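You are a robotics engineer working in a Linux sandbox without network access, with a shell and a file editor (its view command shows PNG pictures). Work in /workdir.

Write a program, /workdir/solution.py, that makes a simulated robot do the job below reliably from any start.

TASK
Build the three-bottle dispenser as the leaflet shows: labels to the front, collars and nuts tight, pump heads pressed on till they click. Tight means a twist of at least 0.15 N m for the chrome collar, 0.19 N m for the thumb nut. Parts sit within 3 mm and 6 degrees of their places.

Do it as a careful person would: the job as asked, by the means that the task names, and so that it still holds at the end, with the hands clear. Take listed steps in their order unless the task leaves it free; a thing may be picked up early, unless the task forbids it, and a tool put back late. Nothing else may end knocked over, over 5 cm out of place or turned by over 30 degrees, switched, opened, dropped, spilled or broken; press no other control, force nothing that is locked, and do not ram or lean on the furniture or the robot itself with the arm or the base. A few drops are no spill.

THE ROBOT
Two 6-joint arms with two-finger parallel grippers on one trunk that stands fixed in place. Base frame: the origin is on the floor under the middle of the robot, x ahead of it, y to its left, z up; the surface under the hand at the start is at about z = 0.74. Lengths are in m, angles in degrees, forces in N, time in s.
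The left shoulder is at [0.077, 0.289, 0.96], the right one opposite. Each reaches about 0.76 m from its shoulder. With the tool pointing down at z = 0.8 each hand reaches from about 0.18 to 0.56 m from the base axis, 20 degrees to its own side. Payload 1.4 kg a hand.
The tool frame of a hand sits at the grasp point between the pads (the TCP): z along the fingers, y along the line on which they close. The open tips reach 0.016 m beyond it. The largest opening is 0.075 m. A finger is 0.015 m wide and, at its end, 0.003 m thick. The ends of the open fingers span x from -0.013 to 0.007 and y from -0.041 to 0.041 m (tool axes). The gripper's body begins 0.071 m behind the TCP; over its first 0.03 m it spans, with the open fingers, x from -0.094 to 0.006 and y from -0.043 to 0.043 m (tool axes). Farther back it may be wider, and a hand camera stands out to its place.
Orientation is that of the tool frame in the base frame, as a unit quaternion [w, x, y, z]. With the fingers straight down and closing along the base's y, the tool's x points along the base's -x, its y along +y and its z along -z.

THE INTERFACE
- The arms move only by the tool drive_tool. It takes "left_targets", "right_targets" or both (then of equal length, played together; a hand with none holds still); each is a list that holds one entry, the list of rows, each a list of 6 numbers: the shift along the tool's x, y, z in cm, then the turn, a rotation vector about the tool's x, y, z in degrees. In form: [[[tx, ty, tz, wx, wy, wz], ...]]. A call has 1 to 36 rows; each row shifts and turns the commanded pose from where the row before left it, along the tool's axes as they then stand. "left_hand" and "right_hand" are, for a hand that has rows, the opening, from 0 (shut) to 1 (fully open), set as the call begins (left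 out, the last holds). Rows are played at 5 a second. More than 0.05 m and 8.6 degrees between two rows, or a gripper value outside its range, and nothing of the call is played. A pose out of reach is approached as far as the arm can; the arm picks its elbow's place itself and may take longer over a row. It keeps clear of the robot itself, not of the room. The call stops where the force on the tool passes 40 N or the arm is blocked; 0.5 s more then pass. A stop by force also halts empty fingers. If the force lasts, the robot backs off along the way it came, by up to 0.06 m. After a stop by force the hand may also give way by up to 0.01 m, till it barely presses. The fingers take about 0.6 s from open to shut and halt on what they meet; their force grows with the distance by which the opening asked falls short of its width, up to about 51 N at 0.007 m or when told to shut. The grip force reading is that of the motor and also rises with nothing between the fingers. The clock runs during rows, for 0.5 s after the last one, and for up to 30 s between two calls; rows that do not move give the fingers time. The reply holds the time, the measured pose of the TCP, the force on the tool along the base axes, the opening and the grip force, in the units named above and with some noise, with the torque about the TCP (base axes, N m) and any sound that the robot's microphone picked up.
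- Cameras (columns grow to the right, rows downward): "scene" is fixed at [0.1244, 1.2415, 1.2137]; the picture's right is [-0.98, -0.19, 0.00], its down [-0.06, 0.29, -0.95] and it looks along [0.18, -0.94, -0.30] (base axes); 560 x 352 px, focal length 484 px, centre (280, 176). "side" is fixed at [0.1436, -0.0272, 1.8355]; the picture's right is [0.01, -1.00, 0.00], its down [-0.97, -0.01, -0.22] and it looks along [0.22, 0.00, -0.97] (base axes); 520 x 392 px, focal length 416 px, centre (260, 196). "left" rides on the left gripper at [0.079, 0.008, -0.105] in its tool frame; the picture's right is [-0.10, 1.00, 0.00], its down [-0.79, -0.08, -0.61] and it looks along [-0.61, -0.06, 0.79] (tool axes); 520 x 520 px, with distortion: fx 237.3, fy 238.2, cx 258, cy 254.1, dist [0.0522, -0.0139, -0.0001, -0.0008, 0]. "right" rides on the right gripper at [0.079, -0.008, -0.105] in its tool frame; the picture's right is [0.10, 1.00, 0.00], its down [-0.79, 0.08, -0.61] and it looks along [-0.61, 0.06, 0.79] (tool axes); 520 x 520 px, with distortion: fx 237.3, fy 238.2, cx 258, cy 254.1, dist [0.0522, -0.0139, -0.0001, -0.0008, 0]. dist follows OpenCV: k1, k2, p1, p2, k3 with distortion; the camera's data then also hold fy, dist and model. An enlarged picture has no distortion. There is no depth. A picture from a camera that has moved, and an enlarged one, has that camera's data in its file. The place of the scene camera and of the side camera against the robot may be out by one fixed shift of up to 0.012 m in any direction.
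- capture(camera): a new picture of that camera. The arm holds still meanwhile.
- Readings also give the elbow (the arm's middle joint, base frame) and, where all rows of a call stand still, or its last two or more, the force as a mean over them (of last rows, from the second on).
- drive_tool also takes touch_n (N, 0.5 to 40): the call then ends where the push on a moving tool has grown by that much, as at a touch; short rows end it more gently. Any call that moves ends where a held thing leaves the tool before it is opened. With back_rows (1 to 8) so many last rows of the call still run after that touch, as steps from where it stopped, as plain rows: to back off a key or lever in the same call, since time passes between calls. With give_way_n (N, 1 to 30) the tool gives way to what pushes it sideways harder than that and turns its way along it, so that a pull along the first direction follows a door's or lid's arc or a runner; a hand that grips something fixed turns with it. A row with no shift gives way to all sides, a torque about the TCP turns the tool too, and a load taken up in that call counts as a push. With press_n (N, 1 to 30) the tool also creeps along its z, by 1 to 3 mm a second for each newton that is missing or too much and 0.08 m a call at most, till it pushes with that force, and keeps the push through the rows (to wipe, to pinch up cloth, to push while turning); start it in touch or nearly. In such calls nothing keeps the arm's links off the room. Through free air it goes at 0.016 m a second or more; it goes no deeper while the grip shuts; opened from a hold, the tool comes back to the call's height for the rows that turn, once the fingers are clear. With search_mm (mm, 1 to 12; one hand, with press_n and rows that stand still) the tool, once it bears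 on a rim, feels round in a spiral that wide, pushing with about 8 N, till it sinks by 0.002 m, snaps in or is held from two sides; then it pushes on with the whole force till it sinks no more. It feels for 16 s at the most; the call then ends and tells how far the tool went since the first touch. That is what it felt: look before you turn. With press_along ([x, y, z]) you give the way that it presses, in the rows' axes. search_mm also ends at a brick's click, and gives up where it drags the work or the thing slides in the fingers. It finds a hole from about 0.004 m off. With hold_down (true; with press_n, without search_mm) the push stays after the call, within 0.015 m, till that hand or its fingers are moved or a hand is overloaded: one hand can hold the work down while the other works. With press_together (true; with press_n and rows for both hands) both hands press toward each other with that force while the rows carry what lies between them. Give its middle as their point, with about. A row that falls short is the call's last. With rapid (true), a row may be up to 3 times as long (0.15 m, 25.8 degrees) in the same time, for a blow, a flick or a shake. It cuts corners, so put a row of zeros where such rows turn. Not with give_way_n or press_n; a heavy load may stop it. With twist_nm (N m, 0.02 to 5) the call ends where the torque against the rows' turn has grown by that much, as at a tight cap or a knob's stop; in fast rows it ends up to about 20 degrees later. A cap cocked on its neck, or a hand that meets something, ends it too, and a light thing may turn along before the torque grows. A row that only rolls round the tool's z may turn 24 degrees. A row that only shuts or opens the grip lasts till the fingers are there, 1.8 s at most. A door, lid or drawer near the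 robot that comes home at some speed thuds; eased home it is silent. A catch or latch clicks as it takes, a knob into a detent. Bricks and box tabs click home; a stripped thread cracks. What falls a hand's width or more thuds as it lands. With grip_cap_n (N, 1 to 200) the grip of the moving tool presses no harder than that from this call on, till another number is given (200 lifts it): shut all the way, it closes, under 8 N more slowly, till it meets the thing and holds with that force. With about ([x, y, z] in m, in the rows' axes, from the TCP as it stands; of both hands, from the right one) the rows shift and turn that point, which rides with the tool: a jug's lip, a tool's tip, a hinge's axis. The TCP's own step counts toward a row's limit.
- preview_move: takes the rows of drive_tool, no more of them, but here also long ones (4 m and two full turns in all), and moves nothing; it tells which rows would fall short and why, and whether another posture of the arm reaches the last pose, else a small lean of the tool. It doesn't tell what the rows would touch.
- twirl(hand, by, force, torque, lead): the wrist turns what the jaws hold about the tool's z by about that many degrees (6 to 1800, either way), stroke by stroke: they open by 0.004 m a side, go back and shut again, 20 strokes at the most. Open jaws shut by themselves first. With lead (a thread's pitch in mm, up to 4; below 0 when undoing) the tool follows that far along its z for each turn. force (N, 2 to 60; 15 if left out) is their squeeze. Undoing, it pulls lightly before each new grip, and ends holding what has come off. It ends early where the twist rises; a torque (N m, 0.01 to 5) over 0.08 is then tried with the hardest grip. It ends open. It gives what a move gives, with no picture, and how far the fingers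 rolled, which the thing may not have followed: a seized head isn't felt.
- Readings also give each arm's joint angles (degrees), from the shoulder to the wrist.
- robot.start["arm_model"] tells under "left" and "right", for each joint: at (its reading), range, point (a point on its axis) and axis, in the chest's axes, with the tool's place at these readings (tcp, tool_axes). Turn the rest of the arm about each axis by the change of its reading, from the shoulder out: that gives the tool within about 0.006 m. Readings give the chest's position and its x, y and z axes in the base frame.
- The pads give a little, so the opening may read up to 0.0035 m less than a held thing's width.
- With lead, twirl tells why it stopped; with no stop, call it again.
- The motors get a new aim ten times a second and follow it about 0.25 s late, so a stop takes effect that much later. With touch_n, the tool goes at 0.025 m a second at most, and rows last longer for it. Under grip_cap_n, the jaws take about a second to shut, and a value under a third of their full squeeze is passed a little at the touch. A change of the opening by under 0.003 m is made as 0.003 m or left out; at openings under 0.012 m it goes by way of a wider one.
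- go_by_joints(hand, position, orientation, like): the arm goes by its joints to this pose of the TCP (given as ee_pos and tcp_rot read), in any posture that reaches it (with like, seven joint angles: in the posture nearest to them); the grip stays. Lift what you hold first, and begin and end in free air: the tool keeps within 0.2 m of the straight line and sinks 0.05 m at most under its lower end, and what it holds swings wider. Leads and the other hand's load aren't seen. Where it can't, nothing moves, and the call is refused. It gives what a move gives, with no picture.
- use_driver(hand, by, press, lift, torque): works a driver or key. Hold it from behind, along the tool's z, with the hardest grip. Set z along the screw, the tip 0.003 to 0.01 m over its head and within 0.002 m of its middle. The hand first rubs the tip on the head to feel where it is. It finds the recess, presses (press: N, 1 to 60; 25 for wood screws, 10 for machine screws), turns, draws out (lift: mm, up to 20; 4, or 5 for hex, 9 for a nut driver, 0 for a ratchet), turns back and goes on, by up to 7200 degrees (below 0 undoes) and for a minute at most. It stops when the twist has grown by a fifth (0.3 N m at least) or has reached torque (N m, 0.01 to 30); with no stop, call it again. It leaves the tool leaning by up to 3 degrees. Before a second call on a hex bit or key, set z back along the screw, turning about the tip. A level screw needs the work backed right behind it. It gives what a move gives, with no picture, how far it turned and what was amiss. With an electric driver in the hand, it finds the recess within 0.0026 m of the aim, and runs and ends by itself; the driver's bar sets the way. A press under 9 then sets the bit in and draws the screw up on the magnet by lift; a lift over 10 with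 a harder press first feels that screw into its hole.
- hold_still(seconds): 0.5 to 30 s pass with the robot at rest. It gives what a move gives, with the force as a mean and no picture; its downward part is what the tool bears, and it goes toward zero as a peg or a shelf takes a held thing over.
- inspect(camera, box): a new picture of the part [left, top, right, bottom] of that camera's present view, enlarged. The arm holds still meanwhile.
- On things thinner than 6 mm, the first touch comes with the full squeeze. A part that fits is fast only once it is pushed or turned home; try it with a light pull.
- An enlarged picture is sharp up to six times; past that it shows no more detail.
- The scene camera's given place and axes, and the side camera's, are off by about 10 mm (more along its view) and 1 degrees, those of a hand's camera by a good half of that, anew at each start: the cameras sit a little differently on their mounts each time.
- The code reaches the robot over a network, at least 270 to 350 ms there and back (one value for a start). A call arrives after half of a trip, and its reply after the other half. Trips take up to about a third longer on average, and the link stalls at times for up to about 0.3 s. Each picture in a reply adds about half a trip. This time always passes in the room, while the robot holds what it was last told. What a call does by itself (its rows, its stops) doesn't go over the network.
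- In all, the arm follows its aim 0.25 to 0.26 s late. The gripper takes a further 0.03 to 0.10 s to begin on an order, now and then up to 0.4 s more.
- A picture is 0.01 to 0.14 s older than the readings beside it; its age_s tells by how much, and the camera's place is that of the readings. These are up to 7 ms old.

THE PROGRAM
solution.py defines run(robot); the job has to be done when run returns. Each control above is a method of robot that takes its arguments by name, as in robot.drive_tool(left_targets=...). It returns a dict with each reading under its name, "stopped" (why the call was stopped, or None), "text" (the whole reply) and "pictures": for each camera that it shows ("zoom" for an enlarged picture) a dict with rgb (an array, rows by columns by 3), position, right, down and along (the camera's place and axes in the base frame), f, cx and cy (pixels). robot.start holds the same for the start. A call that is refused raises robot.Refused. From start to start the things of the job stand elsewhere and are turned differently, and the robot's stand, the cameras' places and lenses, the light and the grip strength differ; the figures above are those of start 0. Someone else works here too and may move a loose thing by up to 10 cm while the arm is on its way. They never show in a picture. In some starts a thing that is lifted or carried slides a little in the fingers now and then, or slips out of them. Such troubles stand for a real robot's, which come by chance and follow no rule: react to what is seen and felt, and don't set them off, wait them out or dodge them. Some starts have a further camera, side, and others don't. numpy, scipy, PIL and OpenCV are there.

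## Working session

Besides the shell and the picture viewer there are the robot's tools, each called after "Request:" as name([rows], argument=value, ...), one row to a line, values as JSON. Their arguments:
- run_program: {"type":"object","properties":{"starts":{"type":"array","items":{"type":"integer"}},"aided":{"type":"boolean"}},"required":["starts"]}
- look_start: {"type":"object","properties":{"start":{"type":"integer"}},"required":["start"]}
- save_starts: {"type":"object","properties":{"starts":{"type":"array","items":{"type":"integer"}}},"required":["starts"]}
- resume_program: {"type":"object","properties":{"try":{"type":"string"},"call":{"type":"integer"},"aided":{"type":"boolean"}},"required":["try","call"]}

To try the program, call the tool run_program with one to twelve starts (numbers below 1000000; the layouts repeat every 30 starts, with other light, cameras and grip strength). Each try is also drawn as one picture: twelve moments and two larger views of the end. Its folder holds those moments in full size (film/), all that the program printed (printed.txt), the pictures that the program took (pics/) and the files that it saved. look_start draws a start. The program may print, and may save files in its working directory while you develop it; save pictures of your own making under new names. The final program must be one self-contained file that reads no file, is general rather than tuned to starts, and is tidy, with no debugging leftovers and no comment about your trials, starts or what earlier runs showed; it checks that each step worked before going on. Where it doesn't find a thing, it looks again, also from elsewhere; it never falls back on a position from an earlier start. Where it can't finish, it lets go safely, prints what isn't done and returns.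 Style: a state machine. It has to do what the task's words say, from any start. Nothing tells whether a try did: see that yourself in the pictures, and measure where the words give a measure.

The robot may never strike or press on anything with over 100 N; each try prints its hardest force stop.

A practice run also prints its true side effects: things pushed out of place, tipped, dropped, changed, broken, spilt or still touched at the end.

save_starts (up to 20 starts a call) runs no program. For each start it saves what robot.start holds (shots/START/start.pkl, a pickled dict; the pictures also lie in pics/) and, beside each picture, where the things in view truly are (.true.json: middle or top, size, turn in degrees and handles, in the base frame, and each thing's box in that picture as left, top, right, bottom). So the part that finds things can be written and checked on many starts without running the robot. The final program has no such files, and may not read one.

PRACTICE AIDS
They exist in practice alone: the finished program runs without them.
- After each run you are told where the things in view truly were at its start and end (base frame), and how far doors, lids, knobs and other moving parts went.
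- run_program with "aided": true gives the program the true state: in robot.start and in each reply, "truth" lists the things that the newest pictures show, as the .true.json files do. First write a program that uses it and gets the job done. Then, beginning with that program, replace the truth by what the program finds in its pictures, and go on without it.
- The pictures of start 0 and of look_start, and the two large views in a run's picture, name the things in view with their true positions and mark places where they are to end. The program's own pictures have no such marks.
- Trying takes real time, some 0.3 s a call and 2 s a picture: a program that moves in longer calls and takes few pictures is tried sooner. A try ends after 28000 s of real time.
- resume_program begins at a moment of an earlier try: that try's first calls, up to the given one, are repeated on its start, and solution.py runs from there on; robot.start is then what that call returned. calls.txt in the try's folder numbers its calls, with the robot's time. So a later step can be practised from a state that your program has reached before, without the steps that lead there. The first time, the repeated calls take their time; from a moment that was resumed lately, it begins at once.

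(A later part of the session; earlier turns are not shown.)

```bash
cd /workdir && cat src/10_geometry* src/20_shapes* src/30_vision*
```

```text
"""Assembles the three-bottle soap dispenser in the leaflet's order.

Each arm first calibrates itself against the dispenser stand with its hand camera. Then a
state machine fetches the parts one by one: bottles, pumps, collars, plate, nuts, heads.
Parts are measured by fitting their outlines to the pictures, before they are gripped,
in the fingers, and again once they are in place.

Lengths are in metres. A pose is a 4 x 4 matrix. A part's frame has its origin in the
middle of its underside, z up, and its label or spout toward -x.
"""
import copy
import itertools

import cv2
import numpy as np
from scipy import ndimage
from scipy.sparse.csgraph import dijkstra
from scipy.spatial import ConvexHull
from scipy.spatial.transform import Rotation

MM = 0.001
DEG = np.pi / 180
TABLE = 0.74
UP = np.array([0.0, 0.0, 1.0])


# ------------------------------------------------------------------------------ geometry

def rotation(vector):
    return cv2.Rodrigues(np.array(vector, float))[0]


def rotation_vector(matrix):
    return Rotation.from_matrix(matrix[:3, :3]).as_rotvec()


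def pose(position=(0, 0, 0), matrix=np.eye(3)):
    result = np.eye(4)
    result[:3, :3], result[:3, 3] = matrix, position
    return result


def inverse(frame):
    return pose(-frame[:3, :3].T @ frame[:3, 3], frame[:3, :3].T)


def carry(frame, points):
    return np.asarray(points) @ frame[:3, :3].T + frame[:3, 3]


def step(twist):
    """The pose made of a shift and a rotation vector."""
    return pose(twist[:3], rotation(twist[3:]))


def twist_of(frame):
    return np.r_[frame[:3, 3], rotation_vector(frame)]


def about(point, vector):
    """The turn by a rotation vector about a point."""
    matrix = rotation(vector)
    return pose(point - matrix @ point, matrix)


def upright(position, yaw=0.0):
    return pose(position, rotation(UP * yaw))


def lifted(frame, height):
    return pose(UP * height) @ frame


def yaw_of(frame):
    return np.arctan2(frame[1, 0] - frame[0, 1], frame[0, 0] + frame[1, 1])


def tilt_of(frame):
    return np.arccos(np.clip(frame[2, 2], -1, 1))


def wrap(angle):
    return (angle + np.pi) % (2 * np.pi) - np.pi


def distance(a, b):
    """Distance between two poses, seen from above."""
    return np.hypot(*(a[:2, 3] - b[:2, 3]))


def hand_axes(azimuth, pitch, roll=0.0):
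    """Tool axes: fingers down, leaning forward by pitch and sideways by roll."""
    down = np.diag([-1.0, 1.0, -1.0])
    return rotation(UP * azimuth) @ rotation([0, -pitch, 0]) @ rotation([roll, 0, 0]) @ down


def line_between(start, end, shift, turn):
    """Poses from start (left out) to end, at most shift and turn apart."""
    vector = rotation_vector(inverse(start) @ end)
    way = end[:3, 3] - start[:3, 3]
    count = int(max(np.linalg.norm(way) / shift, np.linalg.norm(vector) / turn)) + 1
    return [pose(start[:3, 3] + way * share, start[:3, :3] @ rotation(vector * share))
            for share in np.arange(1, count + 1) / count]


def thinned(rows, spacing):
    """The first of the rows in each cell of a grid."""
    return rows[np.unique(np.round(rows / spacing) + 0.0, axis=0, return_index=True)[1]]


class Solid:
    """A convex body, for lines of sight and for clearances."""

    def __init__(self, corners):
        self.corners = np.array(corners, float)
        hull = ConvexHull(self.corners)
        self.faces, self.triangles = thinned(hull.equations, 1e-5), self.corners[hull.simplices]

    def surface(self, spacing):
        points = list(self.corners)
        for a, b, c in self.triangles:
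            count = int(np.linalg.norm([b - a, c - a, c - b], axis=1).max() / spacing) + 1
            points += [a + ((b - a) * i + (c - a) * j) / count
                       for i in range(count + 1) for j in range(count + 1 - i)]
        return thinned(np.array(points), spacing)

    def gap(self, points):
        return (points @ self.faces[:, :3].T + self.faces[:, 3]).max(-1)

    def entry(self, eye, points, margin):
        """The share of the way from the eye to each point that is free of the body."""
        slope = (points - eye) @ self.faces[:, :3].T
        slope[np.abs(slope) < 1e-9] = 1e-9
        cut = (margin - self.faces[:, :3] @ eye - self.faces[:, 3]) / slope
        enter = np.where(slope < 0, cut, 0).max(1)
        leave = np.where(slope > 0, cut, 1).min(1)
        return np.where(enter < np.minimum(leave, 1), enter, 1)


def box_corners(xs, ys, zs):
    return [(x, y, z) for x in xs for y in ys for z in zs]


def box(xs, ys, zs):
    return Solid(box_corners(xs, ys, zs))


def circle_points(radius, z, centre=(0, 0), count=16):
    angle = (np.arange(count) + 0.5) * 2 * np.pi / count
    return np.c_[centre[0] + radius * np.cos(angle), centre[1] + radius * np.sin(angle),
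                 np.full(count, z)]


# -------------------------------------------------------------------------------- shapes

class Shape:
    """The edges and solids of a thing. Its sizes are given in millimetres."""

    def __init__(self, spacing):
        self.spacing = spacing * MM
        self.edges = np.zeros((0, 6))       # points, each with the edge's direction
        self.tubes = []                     # round walls: their outline depends on the eye
        self.solids = []

    def samples(self, start, end):
        length = np.linalg.norm(end - start)
        count = max(2, round(length / self.spacing))
        share = (np.arange(count)[:, None] + 0.5) / count
        return np.c_[start + share * (end - start), np.tile((end - start) / length, (count, 1))]

    def path(self, *corners):
        corners = np.array(corners) * MM
        self.edges = np.vstack([self.edges] + list(map(self.samples, corners, corners[1:])))
        return self

    def rectangle(self, xs, ys, zs):
        a, b, d, c = box_corners(xs, ys, zs)
        return self.path(a, b, c, d, a)

    def ring(self, radius, z, centre=(0, 0)):
        count = max(12, round(2 * np.pi * radius * MM / self.spacing))
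        self.edges = np.vstack([self.edges, np.c_[
            circle_points(radius, z, centre, count) * MM,
            circle_points(1, 0, count=count)[:, [1, 0, 2]] * [-1, 1, 0]]])
        return self

    def block(self, xs, ys, zs):
        self.solids.append(Solid(np.array(box_corners(xs, ys, zs)) * MM))
        return self

    def rounded_block(self, xs, ys, zs, radius):
        inner = np.array(box_corners(*[(a + radius, b - radius) for a, b in (xs, ys, zs)])) * MM
        self.tubes += [(inner[i], inner[i + bit], radius * MM, radius * MM)
                       for i in range(8) for bit in (1, 2, 4) if not i & bit]
        around = np.array([p for p in box_corners(*[(-1, 0, 1)] * 3) if any(p)])
        around = around / np.linalg.norm(around, axis=1, keepdims=True) * radius * MM
        self.solids.append(Solid((inner[:, None] + around).reshape(-1, 3)))
        return self

    def cone(self, radii, low, high, centre=(0, 0)):
        self.solids.append(Solid(np.vstack([circle_points(radius, z, centre)
                                            for radius, z in zip(radii, (low, high))]) * MM))
        self.tubes.append((np.r_[centre, low] * MM, np.r_[centre, high] * MM,
                           radii[0] * MM, radii[1] * MM))
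        return self

    def cylinder(self, radius, low, high, centre=(0, 0)):
        return self.cone((radius, radius), low, high, centre)

    def outline(self, eye):
        """The edge points that the shape itself does not hide from the eye."""
        found = [self.edges]
        for start, end, first, second in self.tubes:
            length = np.linalg.norm(end - start)
            axis = (end - start) / length
            along = (eye - start) @ axis
            toward = eye - start - axis * along
            away = np.linalg.norm(toward) + 1e-9
            ratio = (first + (second - first) * along / length) / away
            for turn in (-1, 1) if abs(ratio) < 1 else ():
                side = rotation(axis * turn * np.arccos(ratio)) @ toward / away
                found.append(self.samples(start + first * side, end + second * side))
        found = np.vstack(found)
        for solid in self.solids:
            found = found[solid.entry(eye, found[:, :3], -0.1 * MM) == 1]
        return found


POCKETS = (62, 0, -62)
POSTS = (116, -116)


def stand_shape():
    shape = Shape(5).block((-38, 38), (-132, 132), (0, 24))
    for z in (0, 24):
        shape.rectangle((-38, 38), (-132, 132), (z,))
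    for x, y, _ in box_corners((-38, 38), (-132, 132), (0,)):
        shape.path((x, y, 0), (x, y, 24))
    for y in POCKETS:
        shape.rectangle((-34.8, -27.8), (y - 23, y + 23), (24,))
        shape.rectangle((-38,), (y - 26, y + 26), (4.7, 18.1))
    for centre in [(0, y) for y in POSTS]:
        shape.cylinder(6.9, 24, 92, centre).ring(6.9, 92, centre)
        shape.cylinder(3.9, 92, 108.5, centre).ring(3.9, 108.5, centre)
    return shape


def bottle_shape():
    shape = Shape(2.5).rounded_block((-22, 22), (-22, 22), (0, 81), 3.6)
    shape.rectangle((-22,), (-18, 18), (26, 72.5)).block((-8, 8), (-8, 8), (81, 97))
    return shape.cylinder(11.9, 86, 96).ring(11.9, 96).ring(7.2, 97.5)


def pump_shape():
    shape = Shape(1.5).cylinder(2.65, 0.5, 41.7).ring(2.65, 0.5).cone((2.65, 6), 41.7, 47.7)
    shape.cylinder(6, 47.7, 68).cylinder(11.05, 68, 69.5).ring(11.05, 69.5)
    shape.cylinder(7, 69.5, 82).ring(7, 82).cone((7, 6), 82, 83).ring(6, 83)
    return shape.cylinder(4, 83, 97).ring(4, 97).cone((4, 3), 97, 98).ring(3, 98)


def collar_shape():
    return Shape(2).cylinder(15.8, 0, 13.5).ring(15.8, 0).ring(14.9, 15).ring(7.6, 15)


def nut_shape():
    shape = Shape(2).cylinder(7.9, 0, 4.3).ring(7.9, 0).cylinder(12.9, 4.3, 13).ring(12.9, 4.3)
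    return shape.ring(12.2, 14).ring(4.35, 14)


def head_shape():
    shape = Shape(1.5).cylinder(10.9, 0, 10.8).ring(10.9, 0)
    shape.cylinder(13, 10.8, 19.45).ring(13, 10.8).ring(13, 19.45)
    shape.cone((13, 11.5), 19.45, 21).ring(11.5, 21)
    return shape.rounded_block((-31.9, -10), (-3.87, 3.87), (13.1, 19.4), 1.7)


def plate_shape():
    shape = Shape(4).block((-25, 25), (-132, 132), (0, 4)).rectangle((-25, 25), (-132, 132), (4,))
    for y in POCKETS:
        shape.ring(18.7, 4, (0, y))
    for y in POSTS:
        shape.ring(4.6, 4, (0, y))
    return shape


STAND = stand_shape()
LABEL = np.mgrid[-22:-21, -13:14:3, 31:69:4].reshape(3, -1).T * MM
DECK = Shape(5).block((-200, 168), (-445, 445), (800, 864))
UNSEEN = Shape(5).block((165, 900), (-900, 900), (700, 860))    # the table, until it is surveyed
RACK = Shape(5).block((-24, 24), (-32, 32), (-6, 67))       # around one pump
EASEL = Shape(5)                                            # where the leaflet may lean
EASEL.solids.append(Solid(np.array(box_corners((170, 500), (-300, 300), (0,))
                                   + box_corners((330, 500), (-300, 300), (280,))) * MM))


def finger_solids(side):
    """One finger in the tool's frame, with its pad at y = 0."""
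    levels = [(16, -5.5, 2.2), (-4, -26, 7), (-40, -66, 22), (-52, -100, 27), (-68, -100, 27)]
    slices = [box_corners((back, 6), (0, side * thick), (z,)) for z, back, thick in levels]
    return [Solid(np.array(a + b) * MM) for a, b in zip(slices, slices[1:])]


FINGERS = {side: finger_solids(side) for side in (-1, 1)}
PALM = box((-0.100, 0.010), (-0.048, 0.048), (-0.092, -0.058))
WRIST = Solid(np.vstack([circle_points(0.033, z, (-0.044, 0), 8) for z in (-0.092, -0.2)]))
CAMERA = box((0.068, 0.104), (-0.026, 0.026), (-0.138, -0.100))
EYE = np.array([0.079, 0, -0.105])
FINGERTIP = np.array([5.5, 0, 16]) * MM       # the corner that the hand's camera sees as the tip
FULL_OPENING = 0.075


def hand_solids(tool, opening):
    """The fingers and the palm, as a list of (pose, solids)."""
    return [(tool, [PALM])] + [(tool @ pose((0, side * opening / 2, 0)), FINGERS[side])
                               for side in (-1, 1)]


FINGER_POINTS = {side: np.vstack([solid.surface(spacing * MM) for solid, spacing
                                  in zip(FINGERS[side], (4, 8, 14, 14))]) for side in (-1, 1)}
BODY_POINTS = np.vstack([solid.surface(16 * MM) for solid in (PALM, WRIST, CAMERA)])


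def hand_points(opening):
    """Points all over the hand, in the tool's frame."""
    return np.vstack([BODY_POINTS] + [FINGER_POINTS[side] + (0, side * opening / 2, 0)
                                      for side in (-1, 1)])


OPEN_HAND = hand_points(FULL_OPENING)
# -------------------------------------------------------------------------------- vision

def sample(image, pixels):
    """The image's values at these pixels (an array of any shape, by 2); zero outside of it."""
    flat = pixels.reshape(-1, 2).astype(np.float32)
    padded = np.resize(flat, (len(flat) // 512 + 1, 512, 2))
    values = cv2.remap(image, padded, None, cv2.INTER_LINEAR).reshape(-1, *image.shape[2:])
    return values[:len(flat)].reshape(pixels.shape[:-1] + image.shape[2:])


def hidden(eye, points, bodies):
    """Which points the bodies, each a pose and a list of solids, hide from the eye."""
    covered = np.zeros(len(points), bool)
    for frame, solids in bodies:
        back = inverse(frame)
        for solid in solids:
            covered |= solid.entry(carry(back, eye), carry(back, points), 0.7 * MM) < 1
    return covered


class View:
    """A picture with its lens. Its pose is the camera's as read, until the arm corrects it."""

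    def __init__(self, picture):
        axes = np.array([picture['right'], picture['down'], picture['along']]).T
        self.pose = pose(picture['position'], Rotation.from_matrix(axes).as_matrix())
        self.focal = np.array([picture['f'], picture.get('fy', picture['f'])])
        self.centre = np.array([picture['cx'], picture['cy']]) - 0.5
        self.dist = np.array(picture.get('dist', np.zeros(5)), float)
        self.rgb = np.ascontiguousarray(picture['rgb'])
        self.size = np.array(self.rgb.shape[1::-1])
        self.light = cv2.GaussianBlur((self.rgb.astype(np.float32) / 255) ** 2, (0, 0), 0.7)
        self.hand = []

    def project(self, points):
        local = carry(inverse(self.pose), points)
        depth = np.maximum(local[..., 2], 1e-3)
        x, y = local[..., 0] / depth, local[..., 1] / depth
        square = np.minimum(x * x + y * y, 3)
        k1, k2, p1, p2 = self.dist[:4]
        gain = 1 + k1 * square + k2 * square ** 2
        return np.stack([x * gain + 2 * p1 * x * y + p2 * (square + 2 * x * x),
                         y * gain + 2 * p2 * x * y + p1 * (square + 2 * y * y)],
                        -1) * self.focal + self.centre

    def rays(self, pixels):
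        """Directions through these pixels, in the camera's own axes."""
        flat = ((np.array(pixels, float) - self.centre) / self.focal).reshape(-1, 1, 2)
        flat = cv2.undistortPoints(flat, np.eye(3), self.dist).reshape(-1, 2)
        return np.c_[flat, np.ones(len(flat))]

    def sees(self, points, others=()):
        """Which points lie in the picture, clear of the hand and of the other things."""
        pixels = self.project(points)
        inside = ((pixels > 4) & (pixels < self.size - 5)).all(1)
        return inside & ~hidden(self.pose[:3, 3], points, [*self.hand, *others])

    def scale(self, point):
        """Pixels to the metre at that point."""
        return self.focal[0] / max(carry(inverse(self.pose), point)[2], 0.02)


class Edges:
    """What a picture shows across the outline of a shape at a given pose."""

    def __init__(self, view, shape, frame, pivot, others, reach):
        local = shape.outline(carry(inverse(frame), view.pose[:3, 3]))
        points, along = carry(frame, local[:, :3]), local[:, 3:] @ frame[:3, :3].T
        seen = view.sees(points, others)
        self.share = seen.mean()
        self.local, points, along = local[seen, :3], points[seen], along[seen]
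        self.pixels = view.project(points)
        slopes = np.stack([view.project(points + axis * 1e-5) - self.pixels
                           for axis in np.eye(3)], -1) / 1e-5
        tangent = np.einsum('nij,nj->ni', slopes, along)
        tangent /= np.linalg.norm(tangent, axis=1, keepdims=True) + 1e-9
        normal = tangent[:, ::-1] * [1, -1]
        push = np.einsum('ni,nij->nj', normal, slopes)
        self.jacobian = np.c_[push, np.cross(points - pivot, push)]
        self.noise = np.hypot(0.35, 0.12 * MM * np.linalg.norm(push, axis=1))
        self.offsets = np.arange(-int(reach) - 2, int(reach) + 2.1, 0.5)
        across = self.pixels[:, None] + self.offsets[:, None] * normal[:, None]
        profile = sum(sample(view.light, across + side * tangent[:, None])
                      for side in (-1.5, 0, 1.5)) / 3
        self.offsets = self.offsets[2:-2]
        change = profile[:, 4:] - profile[:, :-4]
        self.slope = np.linalg.norm(change, axis=2)
        self.contrast = np.linalg.norm(change / (profile[:, 4:] + profile[:, :-4] + 0.03), axis=2)

    def scores(self, twists, slack):
        """How well the outline would lie on edges after each of these small moves."""
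        strength = (self.contrast / (self.contrast + 0.15)).astype(np.float32)
        strength = cv2.dilate(strength, np.ones((1, 2 * int(slack) + 1)))
        strength = cv2.GaussianBlur(strength, (4 * int(slack) + 3, 1), 0)
        index = np.round((twists @ self.jacobian.T - self.offsets[0]) * 2).astype(int)
        index = np.clip(index, 0, len(self.offsets) - 1)
        return strength[np.arange(len(strength)), index].sum(1)

    def nearest(self, reach):
        """For each point, the offset of the edge beside it and whether it is distinct."""
        slope = self.slope
        peak = (slope[:, 1:-1] >= slope[:, :-2]) & (slope[:, 1:-1] > slope[:, 2:])
        merit = peak * np.sqrt(self.contrast[:, 1:-1]) * np.exp(
            -0.5 * (self.offsets[1:-1] / reach) ** 2)
        rows, best = np.arange(len(slope)), merit.argmax(1) + 1
        before, top, after = (slope[rows, best + shift] for shift in (-1, 0, 1))
        offset = self.offsets[best] + 0.25 * (before - after) / np.minimum(
            before - 2 * top + after, -1e-9)
        return offset, (merit.max(1) > 0) & (self.contrast[rows, best] > 0.045)


class Fit:
    """The pose of a shape that puts its outline on the edges in a picture.

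    spread holds, as columns, the moves (shift and turn about the pivot) by which the guess may
    be off, each one standard deviation long. quality is the share of the visible outline that
    found its edge.
    """

    def __init__(self, view, shape, guess, spread, others=(), pivot=None):
        self.view, self.shape, self.guess, self.others = view, shape, guess, others
        self.spread = np.diag(spread) if np.ndim(spread) == 1 else spread
        self.spread = self.spread[:, self.spread.any(0)]
        self.pivot = guess[:3, 3] if pivot is None else pivot
        self.pose, self.quality, self.share, self.count = guess, 0.0, 0.0, 0
        self.amounts = np.zeros(self.spread.shape[1])
        edges = self.edges(2)
        if len(edges.local) < 12:
            return
        width = np.percentile(np.linalg.norm(edges.jacobian @ self.spread, axis=1), 85)
        self.search(1.5 * width)
        self.search(min(1.5 * width, 9 * np.median(edges.noise)))
        self.refine()

    def edges(self, reach):
        twist = self.spread @ self.amounts
        self.pose = pose(twist[:3]) @ about(self.pivot, twist[3:]) @ self.guess
        return Edges(self.view, self.shape, self.pose, self.pivot + twist[:3], self.others, reach)

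    def search(self, width):
        """Tries many moves of about this many pixels, and narrows down on the best."""
        edges, size = self.edges(min(2.4 * width + 3, 110)), len(self.amounts)
        slope, random = edges.jacobian @ self.spread, np.random.default_rng(0)
        best, count = np.zeros((1, size)), len(slope)
        if not count:
            return
        for share in (1, 0.35, 0.2, 0.12, 0.07):
            scatter = np.linalg.cholesky(np.linalg.inv(
                2 * slope.T @ slope / count / (share * width) ** 2 + np.eye(size) / 4))
            pool = np.repeat(best, 1000 // len(best), 0)
            pool += random.normal(size=pool.shape) @ scatter.T * random.random((len(pool), 1))
            score = edges.scores(pool @ self.spread.T, 0.3 * share * width) / count
            score -= 0.004 * ((pool + self.amounts) ** 2).sum(1)
            best = pool[np.argsort(-score)[:25]]
        self.amounts = self.amounts + best[0]

    def refine(self):
        for loose in (6, 4, 3, 2, 1.5, 1.5):
            edges = self.edges(12)
            if len(edges.local) < 12:
                self.quality = 0.0
                return
            offset, distinct = edges.nearest(1 + loose * np.median(edges.noise))
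            slope = edges.jacobian @ self.spread
            change = np.zeros(len(self.amounts))
            for _ in range(4):
                miss = (offset - slope @ change) / edges.noise
                weight = distinct / edges.noise ** 2 / (1 + (miss / loose) ** 2) ** 2 / 4
                normal = slope.T @ (weight[:, None] * slope) + np.eye(len(change))
                change = np.linalg.solve(normal, slope.T @ (weight * offset) - self.amounts)
            self.amounts = self.amounts + change
        self.information = edges.jacobian.T @ (weight[:, None] * edges.jacobian)
        self.matched = distinct & (np.abs(miss) < 2.5)
        self.local, self.share = edges.local, edges.share
        self.quality, self.count = self.matched.mean(), self.matched.sum()
        self.twist = self.spread @ self.amounts
        self.edges(2)


def fingertip(light, expected, inward, scale):
    """The pixel of a fingertip's inner corner, or None if it does not stand out clearly."""
    reach, fine = int(16 * MM * scale), 8
    corner = np.maximum(expected.round().astype(int) - reach, 0)
    patch = light[corner[1]:corner[1] + 2 * reach, corner[0]:corner[0] + 2 * reach]
    patch = cv2.resize(patch, None, fx=fine, fy=fine, interpolation=cv2.INTER_CUBIC)
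    dark, bright = np.percentile(patch[-fine:], 5), np.median(patch)
    labels = cv2.connectedComponents((patch < 0.6 * dark + 0.4 * bright).astype(np.uint8))[1]
    rows, columns = np.nonzero(labels == labels[-1, patch[-1].argmin()])
    across = columns[rows == rows.min() + int(1.5 * MM * scale * fine)]
    if rows.min() == 0 or not len(across) or not 3.2 < np.ptp(across) / fine / scale / MM < 5:
        return None
    edge = inward * ((inward * across).max() + 0.5)
    return corner + (np.array([edge + 0.5, rows.min()]) / fine - 0.5)
```

```bash
cd /workdir && cat src/40_kin* src/50_arm* src/60_world*
```

```text
# ---------------------------------------------------------------------------- kinematics

SHOULDERS = {'left': np.array([0.06, 0.3, 0.96]), 'right': np.array([0.06, -0.3, 0.96])}
JOINT_AXES = np.array([[0, 0, 1], [0, 1, 0], [0, 1, 0], [0, 1, 0], [-1, 0, 0], [0, 0, -1]], float)
JOINT_POINTS = np.array([[0, 0, 0], [0.02, 0, 0], [0.02, 0, 0.264], [0.265, 0, 0.324],
                         [0.265, 0, 0.25], [0.265, 0, 0.25]])
JOINT_ZERO = np.array([0, 0, 90, 90, 0, 0]) * DEG
TOOL_AT_ZERO = pose((0.221, 0, 0.0837), hand_axes(0, 0))
JOINT_LOW = np.array([-120, -60, 27, -80, -75, -114]) * DEG
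JOINT_HIGH = np.array([120, 114, 168, 86, 75, 114]) * DEG
UPPER_ARM, FOREARM, FOREARM_BEND = 0.264, np.hypot(0.245, 0.06), np.arctan2(0.06, 0.245)


def forward(side, joints):
    frame = pose(SHOULDERS[side])
    for axis, point, angle in zip(JOINT_AXES, JOINT_POINTS, joints - JOINT_ZERO):
        frame = frame @ about(point, axis * angle)
    return frame @ TOOL_AT_ZERO


def joints_for(side, tool):
    """The joint angles for a tool pose; out of reach, the elbow comes out straight."""
    wrist = carry(tool, (-0.044, 0, -0.1663)) - SHOULDERS[side]
    base = np.arctan2(wrist[1], wrist[0])
    axes = rotation(-UP * base) @ tool[:3, :3]
    swing, pitch = np.arcsin(np.clip(-axes[1, 2], -1, 1)), np.arctan2(axes[0, 2], -axes[2, 2])
    out = np.hypot(*wrist[:2]) - 0.02 - 0.074 * np.sin(pitch)
    high = wrist[2] + 0.074 * np.cos(pitch)
    bend = np.arccos(np.clip((out ** 2 + high ** 2 - UPPER_ARM ** 2 - FOREARM ** 2)
                             / (2 * UPPER_ARM * FOREARM), -1, 1))
    shoulder = np.arctan2(out, high) - np.arctan2(FOREARM * np.sin(bend),
                                                  UPPER_ARM + FOREARM * np.cos(bend))
    elbow = bend + FOREARM_BEND
    roll = np.arctan2(*(hand_axes(0, pitch, -swing).T @ axes)[1::-1, 0])
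    return np.array([base, shoulder, elbow, np.pi - pitch - shoulder - elbow, swing, roll])


def bending(joints):
    """Rough moments of the arm's weight about its joints, in N m."""
    upper = np.sin(joints[1])
    fore = np.sin(joints[1] + joints[2] - FOREARM_BEND)
    hand = np.sin(joints[1:4].sum())
    wrist = 1.6 * hand * np.cos(joints[4]) - 0.25 * np.cos(joints[1:4].sum()) * np.cos(joints[5])
    elbow = wrist + 5 * fore
    return np.array([0, elbow + 8.5 * upper, elbow, wrist,
                     -0.4 * np.sin(joints[4]) + 0.25 * np.sin(joints[5]), 0])


class Calibration:
    """Where a hand's camera truly is, given what the motors read. A Kalman filter learns the
    joints' offsets and sag, the seat of the arm and of the camera, and the joints' play, which
    only holds near the last posture."""

    OFFSET, SAG, BASE, MOUNT, PLAY = (slice(6 * i, 6 * i + 6) for i in range(5))
    DOUBT = np.r_[np.array([1, 1, 1, 2.5, 2, 2]) * DEG,
                  np.array([0, 0.08, 0.1, 0.6, 0.6, 0]) * DEG,
                  0.03, 0.03, 0.008, 0.6 * DEG, 0.8 * DEG, 3 * DEG,
                  [5 * MM] * 3, [1.2 * DEG] * 3,
                  np.array([0.22, 0.1, 0.1, 0.2, 0.2, 0.2]) * DEG]

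    def __init__(self, side, mount):
        self.side, self.mount = side, mount
        self.values = np.zeros(30)
        self.covariance = np.diag(self.DOUBT ** 2)
        self.posture = np.zeros(6)

    def nearness(self, joints):
        return np.exp(-(np.linalg.norm(joints - self.posture) / (40 * DEG)) ** 2)

    def seat(self, values):
        shoulder = pose(SHOULDERS[self.side])
        return shoulder @ step(values[self.BASE]) @ inverse(shoulder)

    def error(self, joints, values):
        return (values[self.OFFSET] + values[self.SAG] * bending(joints)
                + values[self.PLAY] * self.nearness(joints))

    def tool(self, joints, values=None):
        values = self.values if values is None else values
        return self.seat(values) @ forward(self.side, joints + self.error(joints, values))

    def camera(self, joints, values=None):
        values = self.values if values is None else values
        return self.tool(joints, values) @ self.mount @ step(values[self.MOUNT])

    def joints(self, tool):
        """What the motors read when the tool truly has this pose."""
        true = joints_for(self.side, inverse(self.seat(self.values)) @ tool)
        return true - self.error(true - self.error(true, self.values), self.values)

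    def moved_to(self, joints):
        """A copy for a look from this posture, where the play is unknown again."""
        moved, keep = copy.copy(self), np.ones(30)
        keep[self.PLAY] = 0
        moved.values, moved.posture = self.values * keep, joints
        moved.covariance = (self.covariance * np.outer(keep, keep)
                            + np.diag((1 - keep) * self.DOUBT ** 2))
        return moved

    def slopes(self, pivot):
        """How the world seems to shift, and to turn about the pivot, with each value."""
        camera, centre = self.camera(self.posture), pose(pivot)
        return np.array([twist_of(inverse(centre) @ camera @ inverse(
            self.camera(self.posture, self.values + unit * 1e-5)) @ centre) / 1e-5
            for unit in np.eye(30)]).T

    def learn(self, slopes, twist, information):
        expected = slopes @ self.covariance @ slopes.T
        gain = self.covariance @ slopes.T @ np.linalg.inv(expected)
        left = np.linalg.inv(np.linalg.inv(expected) + information)
        self.values = self.values + gain @ twist
        self.covariance = self.covariance - gain @ (expected - left) @ gain.T

    def learn_fingertips(self, views, opening):
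        """Sets the camera right against the fingers. They stand still in these pictures while
        what lies behind them changes. Returns whether they were made out."""
        view, light = views[0], np.max([view.light.max(2) for view in views], 0)
        tips = np.array([(FINGERTIP + (0, opening / 2, 0)) * (1, side, 1) for side in (-1, 1)])

        def expected(values):
            view.pose = self.mount @ step(values[self.MOUNT])
            return view.project(tips).ravel()

        found = [fingertip(light, pixel, inward, view.scale(tips[0]))
                 for pixel, inward in zip(expected(self.values).reshape(2, 2), (1, -1))]
        if any(pixel is None for pixel in found):
            return False
        slopes = np.array([expected(self.values + unit * 1e-5) - expected(self.values)
                           for unit in np.eye(30)]).T / 1e-5
        gain = self.covariance @ slopes.T @ np.linalg.inv(
            slopes @ self.covariance @ slopes.T + np.eye(4) * (0.15 * MM * view.scale(tips[0])) ** 2)
        self.values = self.values + gain @ (np.ravel(found) - expected(self.values))
        self.covariance = self.covariance - gain @ slopes @ self.covariance
        return True
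# ---------------------------------------------------------------------------------- arms

RUN_UP = np.array([1.1, 0, 0, 0, 1.4, 1.4]) * DEG
RISE = 0.012


class Trouble(Exception):
    """A step did not work as it should."""


def strain(joints):
    """Grows as joints near their limits, and is infinite beyond them."""
    room = np.minimum(joints - JOINT_LOW, JOINT_HIGH - joints)
    return np.exp(-room / (10 * DEG)).sum() if room.min() > 2 * DEG else np.inf


class Arm:
    """Moves a hand to true poses, making up for the calibration."""

    def __init__(self, robot, side):
        self.robot, self.side = robot, side
        self.read(robot.start)
        self.aim = self.joints      # the posture that was asked for last
        self.lens = View(robot.start['pictures'][side])
        self.calibration = Calibration(side, inverse(forward(side, self.joints)) @ self.lens.pose)

    def read(self, reply):
        turn = Rotation.from_quat(np.roll(reply[self.side + '_tcp_rot'], -1))
        self.joints = joints_for(self.side, pose(reply[self.side + '_ee_pos'], turn.as_matrix()))
        self.opening = reply[self.side + '_gripper_width']
        self.torque = np.array(reply[self.side + '_wrist_torque'])
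        self.stopped, self.heard = reply.get('stopped'), str(reply.get('heard', ''))

    @property
    def tool(self):
        return self.calibration.tool(self.joints)

    @property
    def azimuth(self):
        return np.arctan2(-self.tool[0, 1], self.tool[1, 1])

    def posture(self, tool):
        return self.calibration.joints(tool)

    def follow(self, path, opening=None, rest=2, **options):
        """Plays a list of postures and rests for some rows. Returns whether it was stopped."""
        path, pace = [self.aim, *path], 2.9 if options.get('rapid') else 1
        tools = [forward(self.side, self.aim)]
        for joints in path[1:]:
            tools += line_between(tools[-1], forward(self.side, joints), pace * 0.048, pace * 8.5 * DEG)
        rows = [(twist_of(inverse(last) @ tool) / np.repeat([0.01, DEG], 3)).tolist()
                for last, tool in zip(tools, tools[1:])] + [[0.0] * 6] * rest
        if opening is not None:
            options[self.side + '_hand'] = float(min(opening / FULL_OPENING, 1))
        for first in range(0, len(rows), 36):
            options[self.side + '_targets'] = [rows[first:first + 36]]
            self.read(self.robot.drive_tool(**options))
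            if self.stopped:
                break
        self.aim = self.joints if self.stopped or 'press_n' in options else path[-1]
        return bool(self.stopped)

    def line(self, start, goal, stride):
        return [self.posture(tool) for tool in line_between(start, goal, stride, 5 * DEG)]

    def move(self, goal, stride=0.012, **options):
        """Goes straight to a pose. Returns whether it was stopped."""
        return self.follow(self.line(self.calibration.tool(self.aim), goal, stride), **options)

    def arrive(self, goal, rise=RISE, way=None, opening=None):
        """Comes down to a pose from above, always by the same run-up of the joints, so that their
        friction and play come out the same each time. way leads to the top of the descent."""
        top = lifted(goal, rise)
        if way is None:
            way = self.line(self.calibration.tool(self.aim), top, 0.015)
        path = way[:-1] + [way[-1] - RUN_UP / 2] + [way[-1] - RUN_UP] * 2 + [way[-1]]
        if self.follow(path + self.line(top, goal, 0.008), opening):
            raise Trouble('the %s hand met something' % self.side)
        self.aim = self.joints

    def nudge(self, goal):
        """Corrects the pose by a small step, which adds to those before it until the joints give."""
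        self.aim = self.joints
        self.move(goal, rest=3)

    def press(self, force, seconds, **options):
        """Pushes straight down."""
        lower = forward(self.side, self.posture(lifted(self.tool, -0.03)))
        way = carry(inverse(forward(self.side, self.joints)), lower[:3, 3])
        self.follow([], rest=int(5 * seconds), press_n=force,
                    press_along=(way / np.linalg.norm(way)).tolist(), **options)

    def grip(self, opening, force=200):
        self.follow([], opening, rest=5 if opening == 0 else 2, grip_cap_n=force)

    def holds(self, kind):
        return -4 * MM < self.opening - kind.width < 2 * MM

    def window(self, points):
        """The square of the camera's picture that holds these points."""
        self.lens.pose = self.calibration.camera(self.joints)
        pixels, size = self.lens.project(points), self.lens.size.min()
        half = np.clip(np.ptp(pixels, axis=0).max() * 0.56 + 10, size / 12, size / 2 - 1)
        middle = np.clip((pixels.min(0) + pixels.max(0)) / 2, half, size - half)
        return np.r_[middle - half, middle + half].astype(int).tolist()

    def look(self, points=None, window=None):
        """A picture from the hand's camera: all of it, or enlarged on the points or the window."""
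        if points is None and window is None:
            view = View(self.robot.capture(camera=self.side)['pictures'][self.side])
        else:
            reply = self.robot.inspect(camera=self.side, box=window or self.window(points))
            view = View(reply['pictures']['zoom'])
        self.joints = joints_for(self.side, view.pose @ inverse(self.calibration.mount))
        return self.correct(view)

    def correct(self, view):
        view.pose = self.calibration.camera(self.joints)
        view.hand = hand_solids(self.tool, self.opening)
        return view


# --------------------------------------------------------------------------------- world

class Kind:
    """How a kind of part is found and handled. Sizes are given in millimetres.

    tone: the test of its colour; yaws: the turns in which it looks different; foot: its height
    over the table as it is laid out;
    width: across the grip; floor: the lowest that the fingers may reach on it; draw: how far it is
    lifted to come free; seat: its height on the stand; slack: how much higher it rests before it
    is screwed or pressed home; drop: how far over its seat it is clear of everything.
    """

    def __init__(self, name, shape, tone, yaws, width, floor, draw, seat, drop, slack=0, foot=0):
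        self.name, self.shape, self.tone, self.yaws = name, shape, tone, yaws
        self.width, self.floor, self.draw, self.seat, self.drop, self.slack, self.foot = np.array(
            [width, floor, draw, seat, drop, slack, foot]) * MM
        self.keyed = len(yaws) > 1
        self.points = np.vstack([solid.surface(9 * MM) for solid in shape.solids])
        shown = self.points[self.points[:, 2] >= 0.7 * self.points[:, 2].max()]
        self.skin = 0.8 * shown + 0.2 * shown.mean(0)


def vivid(saturation, value):
    return saturation > 0.3 and value > 0.35


def pale(saturation, value):
    return saturation < 0.55 and value > 0.35


def dark(saturation, value):
    return saturation < 0.5 and value < 0.45


BOTTLE = Kind('bottle', bottle_shape(), vivid, range(0, 90, 8),
              width=23.8, floor=87.5, draw=20, seat=6, drop=18)
PUMP = Kind('pump', pump_shape(), pale, [0],
            width=14, floor=72.5, draw=80, seat=36, drop=68, foot=6)
COLLAR = Kind('collar', collar_shape(), pale, [0],
              width=31.6, floor=2.5, draw=16, seat=94.7, drop=39, slack=6.3)
PLATE = Kind('plate', plate_shape(), pale, range(-90, 90, 3),
             width=50, floor=-4, draw=20, seat=92, drop=42, foot=12)
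NUT = Kind('nut', nut_shape(), vivid, [0],
           width=25.8, floor=4, draw=16, seat=96, drop=15, slack=7.3)
HEAD = Kind('head', head_shape(), dark, range(0, 360, 10),
            width=26, floor=8, draw=16, seat=124, drop=14, slack=7)
KINDS = (BOTTLE, PUMP, COLLAR, PLATE, NUT, HEAD)
SCREWED = {COLLAR: 3.2, NUT: 6.1}       # with the turns that they take
SPARE = 0.014                           # the fingers open by this much more than a part's width
HOVER = 0.025                           # a hand stops this far above for a look
STOPOVER = 1.0                          # the cost of putting a part down on the way
PAD = np.array([-1, 0, 10]) * MM        # the point between the pads that meets a part's axis


class Thing:
    def __init__(self, shape, frame, kind=None, colour=None):
        self.shape, self.pose, self.kind, self.colour = shape, frame, kind, colour
        self.merit = 0.0                    # how well it was seen
        self.label_known = kind is not BOTTLE
        corners = np.vstack([solid.corners for solid in shape.solids])
        self.low, self.high = corners.min(0), corners.max(0)

    def corners(self):
        return carry(self.pose, box_corners(*zip(self.low, self.high)))

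    def gap(self, points):
        """The least distance to the points; infinite if they are all far off."""
        local = carry(inverse(self.pose), points)
        local = local[((local > self.low - 0.04) & (local < self.high + 0.04)).all(1)]
        return min(solid.gap(local).min(initial=np.inf) for solid in self.shape.solids)


def part(kind, frame, colour=None):
    return Thing(kind.shape, frame, kind, colour)


def crowding(points, things, scale):
    """Grows as the points come within some times scale of things or of the table."""
    gaps = np.array([thing.gap(points) for thing in things] + [points[:, 2].min() - TABLE + 2 * MM])
    return np.exp(-gaps / scale).sum() + 100 * np.sum(gaps < 0.5 * MM)


def grasp(kind, frame, azimuth, pitch, roll=0.0):
    """The tool's pose for holding a part that stands at this pose."""
    axes = hand_axes(azimuth, pitch, roll)
    height = kind.floor + (6 * np.cos(pitch) + 7 * np.sin(pitch)) * MM
    return pose(carry(frame, UP * height) - axes @ PAD, axes)


def viewpoint(target, axes, forward_angle, side_angle, reach):
    """The tool's pose from which its camera sees the target at these angles from the fingers."""
    sight = np.array([-np.tan(forward_angle), np.tan(side_angle), 1])
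    return pose(target - axes @ (EYE + reach * sight / np.linalg.norm(sight)), axes)


class Relief:
    """How high the table and the things on it reach, with a margin all round."""

    CELL = 4 * MM
    GRID = np.moveaxis(np.mgrid[-0.1:0.9:CELL, -0.9:0.9:CELL], 0, 2)

    def __init__(self, things, margin):
        self.heights = np.full(self.GRID.shape[:2], TABLE + margin)
        for thing in things:
            corners, back = thing.corners(), inverse(thing.pose)
            cells = tuple(map(slice, self.cell(corners.min(0) - 2 * margin),
                              self.cell(corners.max(0) + 2 * margin) + 1))
            floor = np.insert(self.GRID[cells].reshape(-1, 2), 2, 0, axis=1)
            for solid in thing.shape.solids:
                free = solid.entry(carry(back, UP * 1000), carry(back, floor), margin)
                self.heights[cells] = np.maximum(
                    self.heights[cells], 1000 * (1 - free).reshape(self.heights[cells].shape))

    def cell(self, points):
        index = np.round((points[..., :2] - self.GRID[0, 0]) / self.CELL).astype(int)
        return np.clip(index, 0, np.array(self.heights.shape) - 1)

    def lift(self, points):
        """How much higher the points have to be (or may be lower) to be clear."""
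        return (self.heights[tuple(self.cell(points).T)] - points[:, 2]).max()


def paced(side, stops):
    """Postures through these stops (the first left out), one for each row, at an even pace."""
    dense = np.vstack([np.linspace(*pair, 4, endpoint=False) for pair in zip(stops, stops[1:])]
                      + [stops[-1]])
    tools = [forward(side, joints) for joints in dense]
    moves = np.array([twist_of(inverse(last) @ tool) for last, tool in zip(tools, tools[1:])])
    rows = np.r_[0, np.cumsum(np.maximum(np.linalg.norm(moves[:, :3], axis=1) / 0.025,
                                         np.linalg.norm(moves[:, 3:], axis=1) / (5.5 * DEG)))]
    times = np.linspace(0, rows[-1], int(rows[-1]) + 2)[1:]
    return list(np.array([np.interp(times, rows, angles) for angles in dense.T]).T)


def route(arm, goal, hand, load, things):
    """The postures that take the hand to a pose, round or over what is in the way. hand and load
    are points in the tool's frame. A load is kept low over the table wherever there is room."""
    points, relief = np.vstack([hand, load]), Relief(things, 0.014 if len(load) else 0.02)
    ends = [arm.aim, arm.posture(goal)]
    direct = [arm.calibration.tool(joints) for joints in [arm.aim] + paced(arm.side, ends)]
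    heading = np.arctan2(*(goal - direct[0])[1::-1, 3])
    lanes = [pose(rotation(UP * heading)[:, 1] * 0.025 * lane) for lane in range(-7, 8)]
    tools = np.array([lane @ tool for tool in direct for lane in lanes])
    lifts = np.array([relief.lift(carry(tool, points)) for tool in tools])
    tools[:, 2, 3] += lifts if len(load) else np.maximum(lifts, 0)
    heights = np.array([carry(tool, load)[:, 2].min() - TABLE if len(load) else 0 for tool in tools])
    rises = ndimage.maximum_filter(tools[:, 2, 3].reshape(-1, len(lanes)), 3).ravel() - tools[:, 2, 3]
    strains = np.minimum([max(strain(arm.posture(lifted(tool, height))) for height in {0, rise})
                          for tool, rise in zip(tools, rises)], 300)
    grid = np.argwhere(np.ones((len(direct), len(lanes))))
    steps = tools[:, None, :3, 3] - tools[:, :3, 3]
    costs = ((np.hypot(steps[..., 0], steps[..., 1]) + np.abs(steps[..., 2]) + 2 * MM)
             * (1 + (heights[:, None] + heights) / 0.06) + 0.02 * strains)
    costs[np.abs(grid[:, None] - grid).max(2) != 1] = 0
    chain = [len(tools) - 1 - len(lanes) // 2]
    before = dijkstra(costs, indices=len(lanes) // 2, return_predecessors=True)[1]
    while before[chain[0]] >= 0:
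        chain.insert(0, before[chain[0]])
    tools = tools[chain]
    tools[:, 2, 3] = ndimage.maximum_filter1d(tools[:, 2, 3], 3)
    tools[[0, -1], 2, 3] = np.maximum(tools[[0, -1], 2, 3], (direct[0][2, 3], goal[2, 3]))
    stops = np.clip([arm.posture(tool) for tool in tools], JOINT_LOW + 2 * DEG, JOINT_HIGH - 2 * DEG)
    path = paced(arm.side, [ends[0], *stops, ends[1]])
    if any(crowding(carry(arm.calibration.tool(joints), points), things, MM) >= 100
           for joints in path[1:]):
        raise Trouble('no clear way for the %s hand' % arm.side)
    return path


def lookouts(arm, target, things, reach=0.3, pitch=40, seed=0):
    """Clear poses of the tool from which its camera sees the target."""
    random, found = np.random.default_rng(seed), []
    heading = np.arctan2(*(target - SHOULDERS[arm.side])[1::-1])
    for _ in range(300):
        azimuth, lean, roll, ahead, aside = random.uniform(
            (-85, 0, -15, 0, -15), (85, pitch, 15, 18, 15)) * DEG
        tool = viewpoint(target, hand_axes(heading + azimuth, lean, roll), ahead, aside,
                         reach + random.uniform(-0.04, 0.04))
        if (strain(arm.posture(tool)) < 0.7
                and crowding(carry(tool, OPEN_HAND), things, 10 * MM) < 0.2):
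            found.append(tool)
    return found


def varied(arm, tools, count):
    """Some of these poses: a middling one, then those with the most unlike postures."""
    if not tools:
        return []
    postures = np.array([arm.posture(tool) for tool in tools])
    chosen = [np.linalg.norm(postures - postures.mean(0), axis=1).argmin()]
    while len(chosen) < min(count, len(tools)):
        chosen.append(np.linalg.norm(postures[:, None] - postures[chosen], axis=2).min(1).argmax())
    return [tools[index] for index in chosen[:1] + sorted(chosen[1:], key=lambda i: postures[i, 5])]
```

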